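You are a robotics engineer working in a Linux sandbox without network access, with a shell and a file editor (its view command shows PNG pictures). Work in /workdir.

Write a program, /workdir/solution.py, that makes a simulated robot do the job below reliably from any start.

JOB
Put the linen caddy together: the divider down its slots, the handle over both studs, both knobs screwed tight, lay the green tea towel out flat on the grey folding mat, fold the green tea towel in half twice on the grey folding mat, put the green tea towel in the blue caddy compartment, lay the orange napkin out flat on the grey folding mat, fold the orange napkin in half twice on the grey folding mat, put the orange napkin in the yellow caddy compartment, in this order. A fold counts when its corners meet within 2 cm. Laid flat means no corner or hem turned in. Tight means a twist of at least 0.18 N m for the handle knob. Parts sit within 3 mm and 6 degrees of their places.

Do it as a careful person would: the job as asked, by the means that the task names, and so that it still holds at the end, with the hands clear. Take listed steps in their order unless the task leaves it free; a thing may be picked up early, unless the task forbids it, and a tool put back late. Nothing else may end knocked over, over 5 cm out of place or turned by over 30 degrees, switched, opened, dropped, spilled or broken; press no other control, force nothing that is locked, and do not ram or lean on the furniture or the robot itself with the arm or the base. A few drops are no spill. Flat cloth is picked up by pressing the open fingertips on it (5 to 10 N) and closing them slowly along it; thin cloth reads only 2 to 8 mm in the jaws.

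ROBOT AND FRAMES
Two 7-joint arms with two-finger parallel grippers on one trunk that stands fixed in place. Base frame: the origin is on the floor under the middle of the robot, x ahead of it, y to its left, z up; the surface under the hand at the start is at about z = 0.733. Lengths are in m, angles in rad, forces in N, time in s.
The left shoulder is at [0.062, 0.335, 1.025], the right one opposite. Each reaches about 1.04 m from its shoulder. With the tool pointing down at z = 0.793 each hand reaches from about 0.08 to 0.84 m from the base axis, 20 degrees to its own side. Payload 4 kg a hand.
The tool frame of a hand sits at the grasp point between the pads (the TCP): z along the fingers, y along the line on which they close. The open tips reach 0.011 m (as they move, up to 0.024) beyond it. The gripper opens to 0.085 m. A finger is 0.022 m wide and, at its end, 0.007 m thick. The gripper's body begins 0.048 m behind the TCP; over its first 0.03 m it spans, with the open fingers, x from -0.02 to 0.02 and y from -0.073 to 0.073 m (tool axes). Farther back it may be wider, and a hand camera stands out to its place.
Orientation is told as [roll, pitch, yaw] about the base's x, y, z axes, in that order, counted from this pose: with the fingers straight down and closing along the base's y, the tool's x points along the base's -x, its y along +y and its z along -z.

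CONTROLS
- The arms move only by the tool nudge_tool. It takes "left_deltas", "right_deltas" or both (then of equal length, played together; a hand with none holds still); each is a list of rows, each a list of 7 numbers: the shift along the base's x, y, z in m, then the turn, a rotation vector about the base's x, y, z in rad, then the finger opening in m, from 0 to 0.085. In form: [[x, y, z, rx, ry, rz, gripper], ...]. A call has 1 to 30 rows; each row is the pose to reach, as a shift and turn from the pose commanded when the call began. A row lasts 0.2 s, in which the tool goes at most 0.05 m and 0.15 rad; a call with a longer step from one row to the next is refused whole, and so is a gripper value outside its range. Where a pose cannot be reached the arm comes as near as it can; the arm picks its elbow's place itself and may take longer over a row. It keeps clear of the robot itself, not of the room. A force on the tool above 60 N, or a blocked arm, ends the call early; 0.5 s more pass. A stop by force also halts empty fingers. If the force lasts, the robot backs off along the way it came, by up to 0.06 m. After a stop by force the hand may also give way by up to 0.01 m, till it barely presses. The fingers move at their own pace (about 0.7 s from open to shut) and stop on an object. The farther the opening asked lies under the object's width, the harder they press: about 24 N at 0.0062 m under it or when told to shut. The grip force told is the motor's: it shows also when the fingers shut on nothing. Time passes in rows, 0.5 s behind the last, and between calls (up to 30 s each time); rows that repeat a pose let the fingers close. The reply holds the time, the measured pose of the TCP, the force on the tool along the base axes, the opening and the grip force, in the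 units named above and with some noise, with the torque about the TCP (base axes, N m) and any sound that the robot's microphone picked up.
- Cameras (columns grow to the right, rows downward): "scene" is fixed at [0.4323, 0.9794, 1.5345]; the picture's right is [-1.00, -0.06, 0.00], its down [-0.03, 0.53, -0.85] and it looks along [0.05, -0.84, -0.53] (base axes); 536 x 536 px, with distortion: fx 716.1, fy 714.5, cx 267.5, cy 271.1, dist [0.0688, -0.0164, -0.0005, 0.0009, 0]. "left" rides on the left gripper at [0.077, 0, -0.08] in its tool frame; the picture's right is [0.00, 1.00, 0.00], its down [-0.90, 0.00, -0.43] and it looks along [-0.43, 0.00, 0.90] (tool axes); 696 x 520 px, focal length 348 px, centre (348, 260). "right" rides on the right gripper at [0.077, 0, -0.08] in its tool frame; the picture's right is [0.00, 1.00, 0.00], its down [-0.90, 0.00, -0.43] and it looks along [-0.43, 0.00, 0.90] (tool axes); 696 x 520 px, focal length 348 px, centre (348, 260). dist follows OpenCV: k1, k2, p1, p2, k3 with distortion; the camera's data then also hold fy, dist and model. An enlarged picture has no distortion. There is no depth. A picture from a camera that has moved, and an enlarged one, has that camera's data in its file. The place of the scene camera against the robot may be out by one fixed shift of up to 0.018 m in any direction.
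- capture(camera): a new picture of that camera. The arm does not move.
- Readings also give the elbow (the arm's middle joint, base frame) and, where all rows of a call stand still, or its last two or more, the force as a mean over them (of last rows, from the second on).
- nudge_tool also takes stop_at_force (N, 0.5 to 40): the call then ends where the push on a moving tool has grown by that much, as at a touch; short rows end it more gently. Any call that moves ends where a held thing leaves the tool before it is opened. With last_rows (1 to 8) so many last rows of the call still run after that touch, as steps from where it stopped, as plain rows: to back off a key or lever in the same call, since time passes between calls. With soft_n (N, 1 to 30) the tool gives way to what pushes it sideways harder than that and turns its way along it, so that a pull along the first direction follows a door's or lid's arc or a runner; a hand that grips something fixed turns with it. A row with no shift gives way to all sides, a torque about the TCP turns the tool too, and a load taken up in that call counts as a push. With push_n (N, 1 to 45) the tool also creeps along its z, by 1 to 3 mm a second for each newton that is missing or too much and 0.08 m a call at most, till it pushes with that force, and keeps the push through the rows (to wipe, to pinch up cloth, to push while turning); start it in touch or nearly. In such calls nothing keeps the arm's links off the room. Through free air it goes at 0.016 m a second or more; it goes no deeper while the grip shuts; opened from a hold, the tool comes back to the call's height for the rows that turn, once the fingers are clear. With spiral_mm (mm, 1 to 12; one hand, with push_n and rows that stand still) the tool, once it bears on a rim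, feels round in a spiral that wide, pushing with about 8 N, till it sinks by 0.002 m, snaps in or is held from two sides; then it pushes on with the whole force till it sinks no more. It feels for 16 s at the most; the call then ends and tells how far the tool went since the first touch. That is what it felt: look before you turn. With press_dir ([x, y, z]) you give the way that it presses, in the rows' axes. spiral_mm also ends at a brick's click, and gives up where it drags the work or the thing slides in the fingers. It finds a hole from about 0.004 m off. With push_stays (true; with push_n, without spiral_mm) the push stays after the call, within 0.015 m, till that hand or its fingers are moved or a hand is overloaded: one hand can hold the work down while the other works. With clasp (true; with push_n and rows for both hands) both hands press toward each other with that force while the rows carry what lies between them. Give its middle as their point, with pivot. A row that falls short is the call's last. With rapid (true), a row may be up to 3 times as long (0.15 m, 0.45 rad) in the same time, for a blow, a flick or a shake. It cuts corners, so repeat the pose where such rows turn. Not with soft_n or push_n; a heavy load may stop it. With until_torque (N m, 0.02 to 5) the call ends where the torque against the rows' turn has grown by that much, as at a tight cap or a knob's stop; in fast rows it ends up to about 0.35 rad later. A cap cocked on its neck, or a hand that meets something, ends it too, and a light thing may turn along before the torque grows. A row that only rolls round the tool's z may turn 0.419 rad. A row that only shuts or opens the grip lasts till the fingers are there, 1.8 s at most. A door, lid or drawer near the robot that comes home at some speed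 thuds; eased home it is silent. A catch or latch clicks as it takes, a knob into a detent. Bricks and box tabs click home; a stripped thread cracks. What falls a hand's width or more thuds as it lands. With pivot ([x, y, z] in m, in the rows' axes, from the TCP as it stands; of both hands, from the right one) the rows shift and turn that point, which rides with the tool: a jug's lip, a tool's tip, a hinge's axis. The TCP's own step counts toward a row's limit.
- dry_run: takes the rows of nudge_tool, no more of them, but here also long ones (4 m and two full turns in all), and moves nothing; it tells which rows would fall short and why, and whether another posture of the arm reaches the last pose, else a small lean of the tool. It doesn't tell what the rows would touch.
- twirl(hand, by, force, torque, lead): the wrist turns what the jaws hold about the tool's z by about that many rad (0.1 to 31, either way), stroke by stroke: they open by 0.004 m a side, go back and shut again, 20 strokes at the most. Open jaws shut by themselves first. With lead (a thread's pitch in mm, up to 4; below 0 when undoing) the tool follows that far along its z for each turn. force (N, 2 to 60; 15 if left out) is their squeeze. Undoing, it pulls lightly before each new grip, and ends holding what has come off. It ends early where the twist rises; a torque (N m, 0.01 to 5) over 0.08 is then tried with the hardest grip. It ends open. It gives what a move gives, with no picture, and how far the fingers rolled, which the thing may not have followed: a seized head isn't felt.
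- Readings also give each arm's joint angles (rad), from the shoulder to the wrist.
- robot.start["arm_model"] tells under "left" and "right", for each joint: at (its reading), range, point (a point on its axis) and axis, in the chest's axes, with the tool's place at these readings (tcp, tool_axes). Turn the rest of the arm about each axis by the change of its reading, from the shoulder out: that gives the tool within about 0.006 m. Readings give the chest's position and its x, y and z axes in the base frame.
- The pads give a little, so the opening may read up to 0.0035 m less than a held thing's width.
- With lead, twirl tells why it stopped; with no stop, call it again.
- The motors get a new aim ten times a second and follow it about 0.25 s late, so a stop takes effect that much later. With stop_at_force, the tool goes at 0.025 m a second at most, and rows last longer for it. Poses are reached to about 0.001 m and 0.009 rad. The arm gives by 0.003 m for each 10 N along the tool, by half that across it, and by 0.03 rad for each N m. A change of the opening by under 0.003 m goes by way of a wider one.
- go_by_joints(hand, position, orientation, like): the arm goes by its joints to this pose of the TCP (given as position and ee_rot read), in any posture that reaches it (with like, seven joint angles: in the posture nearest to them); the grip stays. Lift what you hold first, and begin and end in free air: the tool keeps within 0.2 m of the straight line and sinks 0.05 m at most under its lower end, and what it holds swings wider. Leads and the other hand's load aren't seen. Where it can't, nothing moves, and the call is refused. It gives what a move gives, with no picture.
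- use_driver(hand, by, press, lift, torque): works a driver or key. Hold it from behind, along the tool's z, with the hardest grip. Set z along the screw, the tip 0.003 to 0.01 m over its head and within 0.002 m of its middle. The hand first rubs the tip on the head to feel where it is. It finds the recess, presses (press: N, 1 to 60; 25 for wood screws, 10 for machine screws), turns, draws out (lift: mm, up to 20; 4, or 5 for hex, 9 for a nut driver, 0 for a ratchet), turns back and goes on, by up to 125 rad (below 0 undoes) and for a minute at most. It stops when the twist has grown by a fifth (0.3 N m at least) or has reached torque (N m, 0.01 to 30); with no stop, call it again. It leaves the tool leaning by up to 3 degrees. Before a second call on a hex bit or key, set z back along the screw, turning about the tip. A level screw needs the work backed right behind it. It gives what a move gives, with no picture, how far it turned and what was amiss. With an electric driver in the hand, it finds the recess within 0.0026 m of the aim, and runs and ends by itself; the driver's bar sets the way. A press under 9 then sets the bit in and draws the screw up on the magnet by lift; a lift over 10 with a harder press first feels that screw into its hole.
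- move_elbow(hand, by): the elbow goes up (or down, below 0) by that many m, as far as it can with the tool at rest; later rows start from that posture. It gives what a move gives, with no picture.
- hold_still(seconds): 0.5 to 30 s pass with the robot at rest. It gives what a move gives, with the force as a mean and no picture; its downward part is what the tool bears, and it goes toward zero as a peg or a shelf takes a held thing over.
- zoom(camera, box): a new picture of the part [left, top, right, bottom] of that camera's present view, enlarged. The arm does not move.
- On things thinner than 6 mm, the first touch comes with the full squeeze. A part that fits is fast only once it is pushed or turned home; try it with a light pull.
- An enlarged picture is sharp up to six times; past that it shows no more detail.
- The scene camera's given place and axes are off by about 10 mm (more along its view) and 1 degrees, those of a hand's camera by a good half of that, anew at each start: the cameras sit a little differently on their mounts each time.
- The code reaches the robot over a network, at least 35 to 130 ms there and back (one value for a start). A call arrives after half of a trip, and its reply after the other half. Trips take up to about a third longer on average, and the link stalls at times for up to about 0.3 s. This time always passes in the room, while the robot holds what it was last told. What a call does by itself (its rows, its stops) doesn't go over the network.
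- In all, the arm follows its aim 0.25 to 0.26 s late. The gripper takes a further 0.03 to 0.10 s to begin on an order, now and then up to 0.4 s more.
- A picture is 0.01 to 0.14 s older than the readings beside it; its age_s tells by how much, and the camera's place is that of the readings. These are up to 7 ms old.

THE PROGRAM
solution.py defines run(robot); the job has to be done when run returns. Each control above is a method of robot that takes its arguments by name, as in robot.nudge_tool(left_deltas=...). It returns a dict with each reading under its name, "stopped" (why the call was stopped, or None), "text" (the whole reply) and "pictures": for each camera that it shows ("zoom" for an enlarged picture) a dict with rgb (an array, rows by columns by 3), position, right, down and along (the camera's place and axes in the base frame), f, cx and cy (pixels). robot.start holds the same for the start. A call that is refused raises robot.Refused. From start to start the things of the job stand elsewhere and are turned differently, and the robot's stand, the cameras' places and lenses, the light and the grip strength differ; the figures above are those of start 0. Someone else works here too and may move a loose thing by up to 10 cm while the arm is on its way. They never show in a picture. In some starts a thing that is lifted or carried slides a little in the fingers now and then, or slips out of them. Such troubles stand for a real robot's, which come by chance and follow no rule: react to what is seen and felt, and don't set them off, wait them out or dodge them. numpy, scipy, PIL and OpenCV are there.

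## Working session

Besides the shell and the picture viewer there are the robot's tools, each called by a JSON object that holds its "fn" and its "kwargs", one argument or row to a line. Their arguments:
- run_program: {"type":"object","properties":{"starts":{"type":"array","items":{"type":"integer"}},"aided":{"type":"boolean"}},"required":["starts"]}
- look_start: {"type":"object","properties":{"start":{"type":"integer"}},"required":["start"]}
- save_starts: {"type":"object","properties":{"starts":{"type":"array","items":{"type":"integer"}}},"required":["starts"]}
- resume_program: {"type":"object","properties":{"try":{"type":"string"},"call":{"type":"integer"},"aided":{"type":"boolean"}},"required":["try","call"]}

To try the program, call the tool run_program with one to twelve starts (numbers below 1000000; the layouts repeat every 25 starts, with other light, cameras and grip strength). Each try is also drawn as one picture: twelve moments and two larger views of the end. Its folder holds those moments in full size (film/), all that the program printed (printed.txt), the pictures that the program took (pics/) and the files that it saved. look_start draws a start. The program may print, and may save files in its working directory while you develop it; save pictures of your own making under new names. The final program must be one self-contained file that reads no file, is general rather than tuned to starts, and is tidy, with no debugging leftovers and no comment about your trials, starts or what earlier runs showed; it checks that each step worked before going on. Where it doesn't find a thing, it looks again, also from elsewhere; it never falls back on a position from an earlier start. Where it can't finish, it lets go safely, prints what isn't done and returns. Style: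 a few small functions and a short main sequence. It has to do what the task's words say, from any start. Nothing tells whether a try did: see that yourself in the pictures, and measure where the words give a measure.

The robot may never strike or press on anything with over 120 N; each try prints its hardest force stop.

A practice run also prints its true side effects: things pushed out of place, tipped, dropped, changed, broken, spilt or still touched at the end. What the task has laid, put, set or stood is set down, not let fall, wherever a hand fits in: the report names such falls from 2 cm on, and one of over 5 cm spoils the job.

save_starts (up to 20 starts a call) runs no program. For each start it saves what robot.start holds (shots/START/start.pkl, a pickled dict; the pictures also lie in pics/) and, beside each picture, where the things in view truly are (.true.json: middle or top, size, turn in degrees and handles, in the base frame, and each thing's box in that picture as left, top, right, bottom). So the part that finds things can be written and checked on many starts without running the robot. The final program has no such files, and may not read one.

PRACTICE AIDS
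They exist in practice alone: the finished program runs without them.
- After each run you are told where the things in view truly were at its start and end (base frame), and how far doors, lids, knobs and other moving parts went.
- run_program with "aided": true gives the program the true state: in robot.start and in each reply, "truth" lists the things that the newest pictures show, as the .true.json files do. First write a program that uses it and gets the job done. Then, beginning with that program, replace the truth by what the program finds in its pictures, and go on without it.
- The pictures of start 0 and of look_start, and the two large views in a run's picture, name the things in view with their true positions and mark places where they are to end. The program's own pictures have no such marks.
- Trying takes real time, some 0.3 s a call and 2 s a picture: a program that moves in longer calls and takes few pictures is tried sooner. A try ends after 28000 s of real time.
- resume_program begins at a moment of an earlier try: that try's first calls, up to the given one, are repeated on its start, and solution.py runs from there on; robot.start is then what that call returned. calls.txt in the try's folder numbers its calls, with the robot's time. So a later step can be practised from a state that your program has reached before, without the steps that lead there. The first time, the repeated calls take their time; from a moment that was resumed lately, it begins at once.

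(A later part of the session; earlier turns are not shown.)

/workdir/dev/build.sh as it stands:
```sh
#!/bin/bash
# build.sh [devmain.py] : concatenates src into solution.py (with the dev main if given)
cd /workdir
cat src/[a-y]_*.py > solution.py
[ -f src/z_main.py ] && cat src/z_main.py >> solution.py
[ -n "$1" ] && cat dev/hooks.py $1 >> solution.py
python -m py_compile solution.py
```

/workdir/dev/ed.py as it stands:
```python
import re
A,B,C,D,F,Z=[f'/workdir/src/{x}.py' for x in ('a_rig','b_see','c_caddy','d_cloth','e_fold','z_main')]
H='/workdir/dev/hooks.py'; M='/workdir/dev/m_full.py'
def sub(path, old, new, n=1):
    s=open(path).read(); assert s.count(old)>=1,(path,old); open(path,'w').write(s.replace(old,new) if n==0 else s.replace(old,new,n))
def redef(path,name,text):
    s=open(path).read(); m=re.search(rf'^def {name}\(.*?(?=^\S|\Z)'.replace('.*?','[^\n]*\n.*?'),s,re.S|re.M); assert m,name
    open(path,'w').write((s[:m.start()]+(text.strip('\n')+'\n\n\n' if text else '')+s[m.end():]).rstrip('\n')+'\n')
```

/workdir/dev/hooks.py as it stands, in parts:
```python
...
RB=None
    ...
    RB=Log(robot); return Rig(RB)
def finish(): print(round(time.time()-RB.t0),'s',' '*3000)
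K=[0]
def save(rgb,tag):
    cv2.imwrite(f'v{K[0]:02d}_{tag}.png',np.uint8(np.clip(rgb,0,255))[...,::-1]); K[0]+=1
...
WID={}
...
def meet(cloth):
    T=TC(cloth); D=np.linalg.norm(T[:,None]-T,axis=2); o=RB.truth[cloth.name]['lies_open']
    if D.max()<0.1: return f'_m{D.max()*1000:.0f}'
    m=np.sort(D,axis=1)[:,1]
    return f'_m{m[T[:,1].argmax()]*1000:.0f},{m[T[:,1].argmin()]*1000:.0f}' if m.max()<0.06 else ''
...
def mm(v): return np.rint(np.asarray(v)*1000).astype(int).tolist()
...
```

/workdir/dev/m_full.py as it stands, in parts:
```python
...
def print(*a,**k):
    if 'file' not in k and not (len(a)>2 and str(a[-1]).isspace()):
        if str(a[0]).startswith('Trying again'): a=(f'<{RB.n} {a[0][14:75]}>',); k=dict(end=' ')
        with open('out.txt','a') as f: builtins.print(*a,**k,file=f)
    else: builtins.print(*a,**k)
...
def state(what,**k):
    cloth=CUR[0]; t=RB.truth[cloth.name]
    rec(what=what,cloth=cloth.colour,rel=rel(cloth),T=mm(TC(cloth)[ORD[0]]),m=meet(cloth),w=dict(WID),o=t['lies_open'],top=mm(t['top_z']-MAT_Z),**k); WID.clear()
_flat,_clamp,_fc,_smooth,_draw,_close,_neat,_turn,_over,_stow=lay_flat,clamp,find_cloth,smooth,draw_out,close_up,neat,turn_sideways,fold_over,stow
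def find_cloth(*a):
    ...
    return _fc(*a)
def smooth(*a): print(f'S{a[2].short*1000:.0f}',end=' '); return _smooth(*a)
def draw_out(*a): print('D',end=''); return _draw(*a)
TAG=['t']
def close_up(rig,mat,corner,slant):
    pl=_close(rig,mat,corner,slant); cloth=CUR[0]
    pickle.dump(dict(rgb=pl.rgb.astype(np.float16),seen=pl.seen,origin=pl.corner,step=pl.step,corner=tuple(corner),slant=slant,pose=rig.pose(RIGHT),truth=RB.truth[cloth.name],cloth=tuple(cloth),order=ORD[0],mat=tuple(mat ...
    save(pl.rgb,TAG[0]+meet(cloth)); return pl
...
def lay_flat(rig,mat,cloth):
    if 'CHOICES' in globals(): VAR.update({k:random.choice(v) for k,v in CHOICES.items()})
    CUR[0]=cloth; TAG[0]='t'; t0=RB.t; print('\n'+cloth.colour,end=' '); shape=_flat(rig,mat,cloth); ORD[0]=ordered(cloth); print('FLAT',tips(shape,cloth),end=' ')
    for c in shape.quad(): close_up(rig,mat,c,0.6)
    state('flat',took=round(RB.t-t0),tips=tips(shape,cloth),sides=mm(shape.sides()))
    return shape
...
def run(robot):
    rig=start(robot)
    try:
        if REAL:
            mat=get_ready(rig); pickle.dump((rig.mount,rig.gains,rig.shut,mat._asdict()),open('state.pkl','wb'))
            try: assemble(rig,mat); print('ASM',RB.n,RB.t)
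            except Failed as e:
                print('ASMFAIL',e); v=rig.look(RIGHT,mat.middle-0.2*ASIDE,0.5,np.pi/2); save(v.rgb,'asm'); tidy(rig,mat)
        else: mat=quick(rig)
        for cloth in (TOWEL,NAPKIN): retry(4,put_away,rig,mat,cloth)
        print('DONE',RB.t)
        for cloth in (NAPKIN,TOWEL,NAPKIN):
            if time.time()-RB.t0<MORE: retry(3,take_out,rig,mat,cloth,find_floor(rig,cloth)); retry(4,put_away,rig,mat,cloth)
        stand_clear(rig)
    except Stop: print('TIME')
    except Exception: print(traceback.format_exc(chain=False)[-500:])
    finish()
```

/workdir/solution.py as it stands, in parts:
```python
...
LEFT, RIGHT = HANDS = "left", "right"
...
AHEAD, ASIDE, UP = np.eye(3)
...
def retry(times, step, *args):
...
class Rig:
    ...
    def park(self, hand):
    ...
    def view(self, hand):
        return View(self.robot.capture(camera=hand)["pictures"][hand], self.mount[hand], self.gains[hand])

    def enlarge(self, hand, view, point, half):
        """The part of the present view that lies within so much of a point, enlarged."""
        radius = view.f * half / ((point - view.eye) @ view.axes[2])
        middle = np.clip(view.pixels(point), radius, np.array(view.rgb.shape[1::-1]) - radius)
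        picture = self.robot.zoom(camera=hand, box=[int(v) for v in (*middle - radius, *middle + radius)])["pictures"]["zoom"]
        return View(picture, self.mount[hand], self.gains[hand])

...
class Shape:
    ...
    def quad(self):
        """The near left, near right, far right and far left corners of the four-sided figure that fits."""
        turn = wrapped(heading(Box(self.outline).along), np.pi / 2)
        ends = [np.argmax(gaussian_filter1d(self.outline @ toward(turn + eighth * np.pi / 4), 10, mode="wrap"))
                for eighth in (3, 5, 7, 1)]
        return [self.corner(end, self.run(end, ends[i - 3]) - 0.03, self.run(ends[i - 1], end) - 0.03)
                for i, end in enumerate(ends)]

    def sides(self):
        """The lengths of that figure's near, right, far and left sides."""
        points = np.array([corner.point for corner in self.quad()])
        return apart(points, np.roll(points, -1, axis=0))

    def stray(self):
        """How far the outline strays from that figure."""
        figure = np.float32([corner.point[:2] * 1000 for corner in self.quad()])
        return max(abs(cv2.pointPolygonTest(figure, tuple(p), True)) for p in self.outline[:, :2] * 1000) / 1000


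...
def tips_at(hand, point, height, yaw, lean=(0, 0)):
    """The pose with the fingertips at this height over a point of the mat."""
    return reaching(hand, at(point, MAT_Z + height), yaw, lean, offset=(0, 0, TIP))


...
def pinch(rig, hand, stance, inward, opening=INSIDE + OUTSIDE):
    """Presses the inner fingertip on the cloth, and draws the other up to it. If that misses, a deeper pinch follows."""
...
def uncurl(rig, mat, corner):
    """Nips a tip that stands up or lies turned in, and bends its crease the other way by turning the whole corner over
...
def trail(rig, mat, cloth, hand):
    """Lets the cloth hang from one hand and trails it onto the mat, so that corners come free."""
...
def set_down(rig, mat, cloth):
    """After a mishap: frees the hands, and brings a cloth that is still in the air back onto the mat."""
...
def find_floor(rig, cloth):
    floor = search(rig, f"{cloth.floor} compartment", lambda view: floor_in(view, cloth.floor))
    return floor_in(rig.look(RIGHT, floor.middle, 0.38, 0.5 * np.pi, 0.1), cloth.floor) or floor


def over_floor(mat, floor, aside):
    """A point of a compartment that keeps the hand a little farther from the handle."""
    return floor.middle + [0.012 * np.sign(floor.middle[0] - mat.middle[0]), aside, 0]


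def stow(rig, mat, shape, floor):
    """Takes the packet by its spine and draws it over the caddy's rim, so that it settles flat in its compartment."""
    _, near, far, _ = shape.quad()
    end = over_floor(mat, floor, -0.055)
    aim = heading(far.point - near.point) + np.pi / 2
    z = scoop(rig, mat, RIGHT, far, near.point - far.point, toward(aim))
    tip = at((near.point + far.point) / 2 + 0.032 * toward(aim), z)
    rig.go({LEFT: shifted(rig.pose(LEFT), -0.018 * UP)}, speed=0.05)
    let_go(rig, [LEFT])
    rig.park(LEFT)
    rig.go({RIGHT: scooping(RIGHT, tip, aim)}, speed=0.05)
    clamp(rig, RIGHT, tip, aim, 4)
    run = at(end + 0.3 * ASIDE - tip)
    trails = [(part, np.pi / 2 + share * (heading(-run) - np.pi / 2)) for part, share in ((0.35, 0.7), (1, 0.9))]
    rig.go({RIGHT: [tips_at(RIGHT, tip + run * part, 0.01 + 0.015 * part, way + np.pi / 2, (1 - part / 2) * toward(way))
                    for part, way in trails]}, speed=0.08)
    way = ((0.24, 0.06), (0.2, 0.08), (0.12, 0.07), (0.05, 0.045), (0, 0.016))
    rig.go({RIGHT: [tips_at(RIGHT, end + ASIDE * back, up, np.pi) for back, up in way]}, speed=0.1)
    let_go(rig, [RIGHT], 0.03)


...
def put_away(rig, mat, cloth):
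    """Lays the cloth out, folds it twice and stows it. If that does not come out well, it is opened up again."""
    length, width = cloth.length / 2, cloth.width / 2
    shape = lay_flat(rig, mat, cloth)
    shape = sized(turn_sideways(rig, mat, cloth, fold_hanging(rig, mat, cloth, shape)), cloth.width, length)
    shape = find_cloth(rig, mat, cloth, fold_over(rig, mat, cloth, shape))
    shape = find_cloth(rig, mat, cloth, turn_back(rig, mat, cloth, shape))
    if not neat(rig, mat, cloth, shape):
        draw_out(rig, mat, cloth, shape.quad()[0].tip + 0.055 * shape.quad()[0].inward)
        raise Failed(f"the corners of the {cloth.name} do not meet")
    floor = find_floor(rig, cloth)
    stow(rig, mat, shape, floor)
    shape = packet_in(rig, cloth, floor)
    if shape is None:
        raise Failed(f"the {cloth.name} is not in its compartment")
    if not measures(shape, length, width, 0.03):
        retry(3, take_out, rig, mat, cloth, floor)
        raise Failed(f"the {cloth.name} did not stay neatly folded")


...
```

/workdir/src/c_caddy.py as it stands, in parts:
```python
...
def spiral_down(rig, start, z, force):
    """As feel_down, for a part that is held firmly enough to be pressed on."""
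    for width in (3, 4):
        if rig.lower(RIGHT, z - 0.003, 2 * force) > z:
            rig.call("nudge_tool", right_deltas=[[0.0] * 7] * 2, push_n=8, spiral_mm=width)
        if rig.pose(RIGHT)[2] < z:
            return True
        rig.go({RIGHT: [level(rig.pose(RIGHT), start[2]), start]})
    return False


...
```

View /workdir/view/a.png

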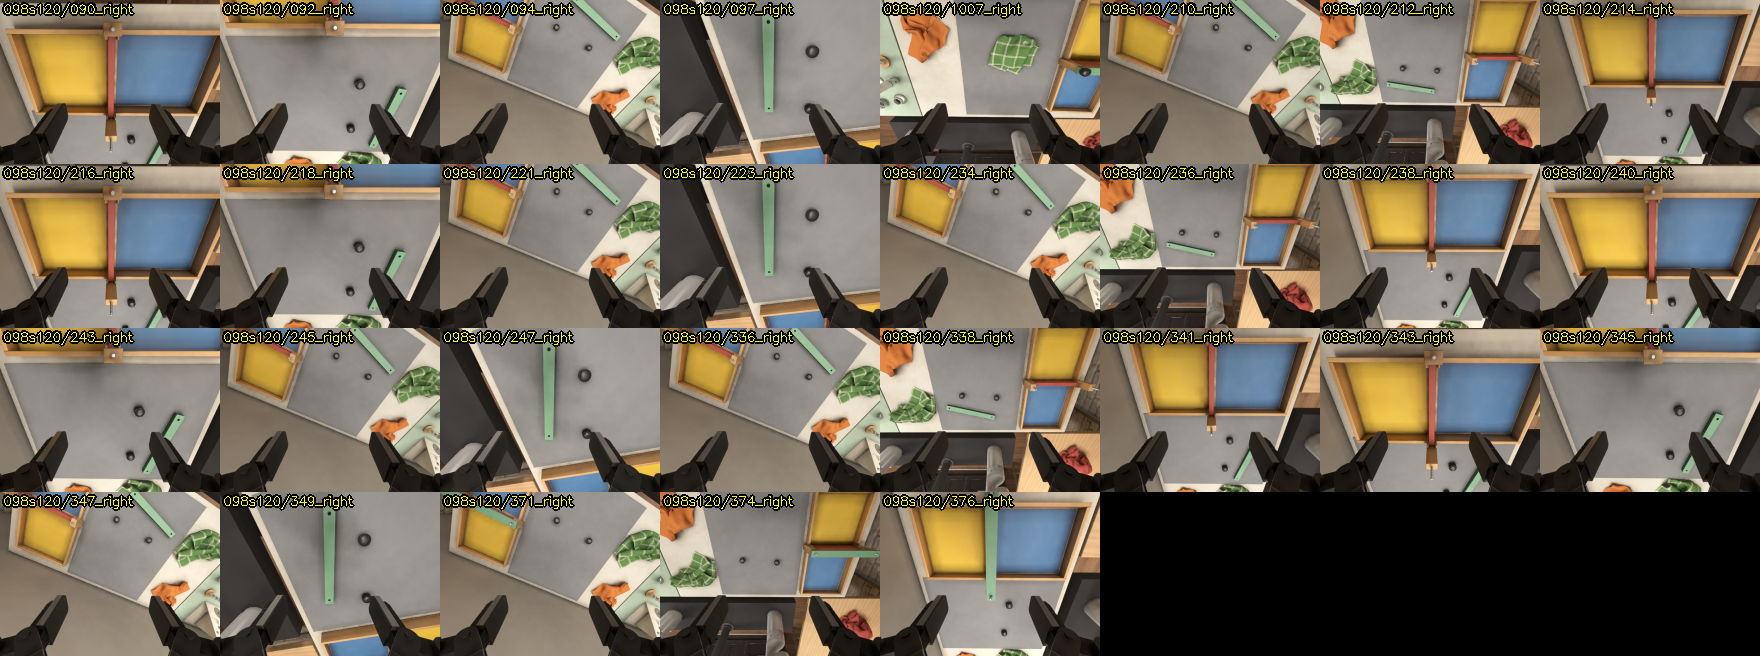

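```bash
cd /workdir; python - <<'EOF'
import cv2,numpy as np
o=[]
for f,(x,y) in (('092',(139,83)),('097',(152,51)),('247',(145,47)),('092',(130,127))):
    im=cv2.imread(f'runs/098_start120/pics/{f}_right.png'); x=int(x*696/220); y=int(y*696/220)
    o.append(cv2.resize(np.uint8((im[y-40:y+40,x-40:x+40]/255)**0.6*255),(320,320),interpolation=cv2.INTER_CUBIC))
cv2.imwrite('view/a.png',np.hstack(o))
EOF
grep -n "" runs/098_start120/log.txt | sed -n '100,112p;190,200p;250,258p' | sed -E 's/ M\[[^]]*\]//; s/nudge_tool//; s/q7=[^ ]*//' | cut -c1-200
```

```text
100:100 t=183.3 (0.7s)  {'right_deltas': 2} | R p[0.5093,-0.5965,0.8821] r[0.002,-0.004,-1.572] F[1.4,0.1,-0.2] o0.0257 g40.6 
101:101 t=184.1 (0.6s)  {'right_deltas': 1} | R p[0.5088,-0.5962,0.882] r[-0.004,0.002,-1.571] F[2.2,0.3,-1.0] o0.0257 g40.8 
102:102 t=185.8 (1.3s)  {'right_deltas': 5,'stop_at_force': 4.5} | R p[0.5088,-0.5959,0.878] r[-0.005,0.0,-1.567] F[-0.2,-0.5,1.0] o0.0257 g40.8  STOP:stopped in row 5 (right hand): the force on the t
103:103 t=186.8 (0.9s)  {'right_deltas': 2} | R p[0.5105,-0.5957,0.881] r[0.0,-0.004,-1.569] F[-2.2,-1.0,-0.7] o0.0257 g40.8 
104:104 t=187.6 (0.6s)  {'right_deltas': 1} | R p[0.5118,-0.5955,0.8819] r[0.0,-0.004,-1.569] F[-1.4,0.0,-0.5] o0.0257 g40.6 
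105:105 t=189.4 (1.4s)  {'right_deltas': 5,'stop_at_force': 4.5} | R p[0.5123,-0.5952,0.8777] r[0.002,-0.002,-1.567] F[-0.3,-0.4,-0.7] o0.0257 g40.6  STOP:stopped in row 5 (right hand): the force on t
106:106 t=190.4 (1.1s)  {'right_deltas': 2} | R p[0.5112,-0.5954,0.8823] r[0.004,-0.003,-1.566] F[-0.2,-0.7,-1.6] o0.0257 g40.9 
107:107 t=191.2 (0.6s)  {'right_deltas': 1} | R p[0.5103,-0.5953,0.8815] r[-0.005,-0.002,-1.569] F[1.1,-2.7,-0.1] o0.0257 g40.8 
108:108 t=192.8 (1.8s)  {'right_deltas': 5,'stop_at_force': 4.5} | R p[0.5102,-0.5949,0.878] r[-0.005,-0.004,-1.567] F[0.8,-0.9,2.2] o0.0257 g40.6  STOP:stopped in row 5 (right hand): the force on the
109:109 t=193.8 (0.9s)  {'right_deltas': 2} | R p[0.5094,-0.5956,0.8815] r[0.003,-0.003,-1.568] F[2.5,1.1,-2.0] o0.0257 g40.7 
110:110 t=194.5 (0.6s)  {'right_deltas': 1} | R p[0.5094,-0.5969,0.8816] r[0.002,-0.003,-1.568] F[0.7,1.4,-0.2] o0.0257 g41.0 
111:111 t=196.3 (1.4s)  {'right_deltas': 5,'stop_at_force': 4.5} | R p[0.509,-0.597,0.8779] r[0.0,-0.004,-1.569] F[1.2,1.5,-0.4] o0.0257 g40.7  STOP:stopped in row 5 (right hand): the force on the too
112:112 t=197.4 (0.9s)  {'right_deltas': 2} | R p[0.5108,-0.5975,0.8824] r[0.0,-0.004,-1.569] F[-0.2,0.2,0.1] o0.0257 g41.0 
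190:190 t=301.6 (3.1s)  {'right_deltas': 30} | R p[0.3359,-0.1659,0.9403] r[0.005,-0.002,-1.746] F[1.0,-0.6,0.3] o0.0848 g0.0 
191:191 t=301.6 (0.5s) capture {'camera': 'right'}
192:192 t=303.2 (0.8s)  {'right_deltas': 4} | R p[0.3316,-0.1944,0.8029] r[-0.006,-0.002,-1.747] F[-0.6,0.2,0.8] o0.05 g0.0 
193:193 t=304.0 (0.4s)  {'right_deltas': 1} | R p[0.3311,-0.1925,0.8031] r[0.005,0.0,-1.74] F[0.4,-0.6,0.5] o0.05 g0.0 
194:194 t=304.8 (0.4s)  {'right_deltas': 1} | R p[0.3306,-0.1935,0.8033] r[-0.003,0.002,-1.749] F[0.3,-0.5,-0.3] o0.05 g0.1 
195:195 t=307.4 (1.3s)  {'right_deltas': 10,'stop_at_force': 8} | R p[0.3293,-0.1931,0.7575] r[-0.003,0.0,-1.749] F[-1.0,0.2,-0.1] o0.05 g0.1 
196:196 t=308.1 (0.4s)  {'right_deltas': 1} | R p[0.3316,-0.1937,0.7581] r[-0.003,0.0,-1.74] F[0.1,-0.2,0.1] o0.05 g0.0 
197:197 t=308.9 (0.4s)  {'right_deltas': 1} | R p[0.3306,-0.1933,0.7579] r[0.003,0.005,-1.744] F[-0.1,-0.6,0.6] o0.05 g0.0 
198:198 t=310.1 (0.7s)  {'right_deltas': 1} | R p[0.3308,-0.1935,0.758] r[0.001,0.005,-1.747] F[0.3,-1.5,-0.6] o0.0261 g40.7  {'left_mean force': [-0.11,-0.06,0.25],'right_mean force': [-0.16,0.07,0.3
199:199 t=312.0 (1.2s)  {'right_deltas': 16} | R p[0.3436,-0.2208,0.9608] r[0.005,0.005,-1.733] F[0.7,-0.2,-0.1] o0.0 g33.4  STOP:stopped in row 7 (right hand): the held thing left the tool; the comma
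200:200 t=318.6 (3.3s)  {'right_deltas': 30} | R p[0.5155,-0.3222,1.2033] r[0.0,0.0,0.452] F[1.2,-0.8,-0.7] o0.0852 g0.1 
250:250 t=388.9 (1.3s)  {'right_deltas': 8,'stop_at_force': 4.5} | R p[0.5111,-0.5964,0.8815] r[-0.007,-0.002,-1.564] F[-0.6,1.0,-0.4] o0.0261 g40.7  STOP:stopped in row 6 (right hand): the force on t
251:251 t=390.1 (1.1s)  {'right_deltas': 3} | R p[0.5107,-0.5936,0.8856] r[-0.009,-0.003,-1.565] F[0.2,-3.8,-1.1] o0.0261 g40.8 
252:252 t=390.9 (0.6s)  {'right_deltas': 1} | R p[0.5108,-0.5914,0.886] r[-0.009,-0.005,-1.573] F[-0.4,-2.7,0.1] o0.0261 g40.8 
253:253 t=392.6 (1.3s)  {'right_deltas': 8,'stop_at_force': 4.5} | R p[0.5113,-0.5915,0.8814] r[-0.009,-0.002,-1.574] F[-0.5,-1.1,0.6] o0.0261 g41.2  STOP:stopped in row 6 (right hand): the force on t
254:254 t=393.7 (0.9s)  {'right_deltas': 3} | R p[0.5102,-0.5925,0.8858] r[-0.003,-0.005,-1.567] F[0.6,1.7,-0.4] o0.0261 g40.5 
255:255 t=394.5 (0.6s)  {'right_deltas': 1} | R p[0.5099,-0.5958,0.8847] r[-0.004,-0.002,-1.567] F[-0.1,3.0,0.0] o0.0261 g41.2 
256:256 t=396.2 (1.2s)  {'right_deltas': 7,'stop_at_force': 4.5} | R p[0.5097,-0.5963,0.8813] r[-0.002,0.0,-1.569] F[0.7,0.4,-0.5] o0.0261 g41.1  STOP:stopped in row 6 (right hand): the force on the t
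257:257 t=397.2 (0.8s)  {'right_deltas': 2} | R p[0.5117,-0.5963,0.8855] r[-0.002,-0.002,-1.569] F[-0.5,-0.2,-1.3] o0.0261 g41.4 
258:258 t=398.1 (0.7s)  {'right_deltas': 1} | R p[0.5115,-0.5951,0.8848] r[-0.011,0.002,-1.569] F[-1.0,0.2,-1.2] o0.0261 g41.0 
```

View /workdir/view/a.png

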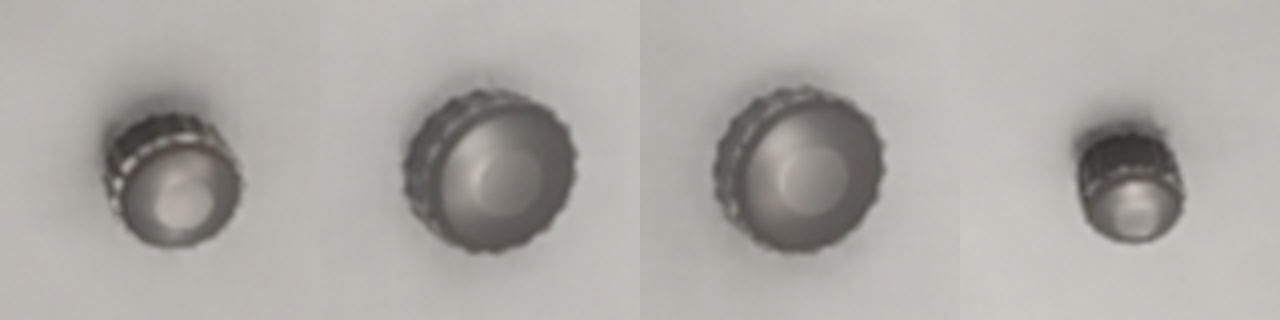

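```bash
cd /workdir; cat > /tmp/e.py <<'EOF'
import sys; sys.path.insert(0,'/workdir/dev')
from ed import *
redef(F,'take_out','''
def take_out(rig, mat, cloth, floor, shape):
    aside = np.clip(shape.middle[1] - floor.middle[1], -0.06, 0.06)
    pinch(rig, RIGHT, tips_at(RIGHT, over_floor(mat, floor, aside + 0.018), 0, np.pi), ASIDE, 0.036)
    trail(rig, mat, cloth, RIGHT)
''')
sub(Z,'''    stow(rig, mat, shape, floor)
''','''    try:
        stow(rig, mat, shape, floor)
    except Failed as trouble:
        print(f"Trying again: {trouble}.")
        set_down(rig, mat, cloth)
        rig.park(RIGHT)
''')
sub(Z,'retry(3, take_out, rig, mat, cloth, floor)','retry(3, take_out, rig, mat, cloth, floor, shape)')
sub(M,'_flat,_clamp,_fc,_smooth,_draw,_close,_neat,_turn,_over,_stow=lay_flat,clamp,find_cloth,smooth,draw_out,close_up,neat,turn_sideways,fold_over,stow',
'_flat,_clamp,_fc,_unc,_draw,_close,_neat,_turn,_over,_stow,_aside,_curl,_spread,_pin=lay_flat,clamp,find_cloth,uncurl,draw_out,close_up,neat,turn_sideways,fold_over,stow,move_aside,curl,spread,packet_in')
sub(M,'''def smooth(*a): print(f'S{a[2].short*1000:.0f}',end=' '); return _smooth(*a)''','''def uncurl(*a): print(f'U{a[2].short*1000:.0f}',end=''); r=_unc(*a); print('+' if r else '-',end=' '); return r
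def move_aside(*a): print('ASIDE',end=' '); return _aside(*a)
def curl(*a): r=_curl(*a); print(f'k{r*1000:.0f}',end=' '); return r
def spread(*a): r=_spread(*a); WID['S']=mm(r); print(f'S{r*1000:.0f}',end=' '); return r
PK={}
def packet_in(rig,cloth,floor):
    s=_pin(rig,cloth,floor); PK[cloth]=(floor,s); v=rig.view(RIGHT); save(rig.enlarge(RIGHT,v,floor.middle,0.14).rgb,'IN'+meet(cloth))
    if s: state('IN',sides=mm(s.sides()),stray=mm(s.stray()))
    print('IN',RB.n,meet(cloth),end=' '); return s''')
sub(M,'def close_up(rig,mat,corner,slant):\n    pl=_close(rig,mat,corner,slant)','def close_up(rig,mat,corner):\n    pl=_close(rig,mat,corner)')
sub(M,'slant=slant,','slant=0.45,')
sub(M,'    for c in shape.quad(): close_up(rig,mat,c,0.6)\n','')
redef(M,'neat','''
def neat(rig,mat,cloth,shape):
    TAG[0]='F'; ok=_neat(rig,mat,cloth,shape)
    state(TAG[0],ok=bool(ok),sides=mm(shape.sides()),stray=mm(shape.stray())); print(TAG[0],RB.n,meet(cloth),'ok' if ok else 'NO',end=' '); return ok
''')
sub(M,'cloth,find_floor(rig,cloth))','cloth,*PK[cloth])')
sub(H,"        with open" if False else "    def _x" if False else "def finish()","def finish()")
EOF
python /tmp/e.py; dev/build.sh dev/m_full.py; python -m pyflakes solution.py 2>&1 | grep -v redefinition | head; cat dev/recs.py
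```

```text
python3.13: No module named pyflakes
import sys,json,glob
for f in sorted(glob.glob(f'/workdir/runs/{sys.argv[1]}_*/rec.jsonl')):
    for l in open(f):
        r=json.loads(l); s=lambda k:str(r.get(k)).replace(' ','').replace('],[','|').strip('[]')
        if r['what']=='flat': print('\n'+f.split('start')[1].split('/')[0],r['cloth'][0],r['n'],r['tips'],'top',r['top'],end=' ')
        if r['what']=='turn': print('T',s('rel'),end=' ')
        if r['what']=='over': print('c',r['w'].get('c'),str([x[:2] for x in r['w'].get('at',[])[1:3]]).replace(' ',''),end=' ')
        if r['what'] in('F','IN'): print('\n    ',r['what'],r['m'],s('rel'),'s',s('sides'),s('stray'),r.get('spread',''),'' if r['ok'] else 'NO',end=' ')
```

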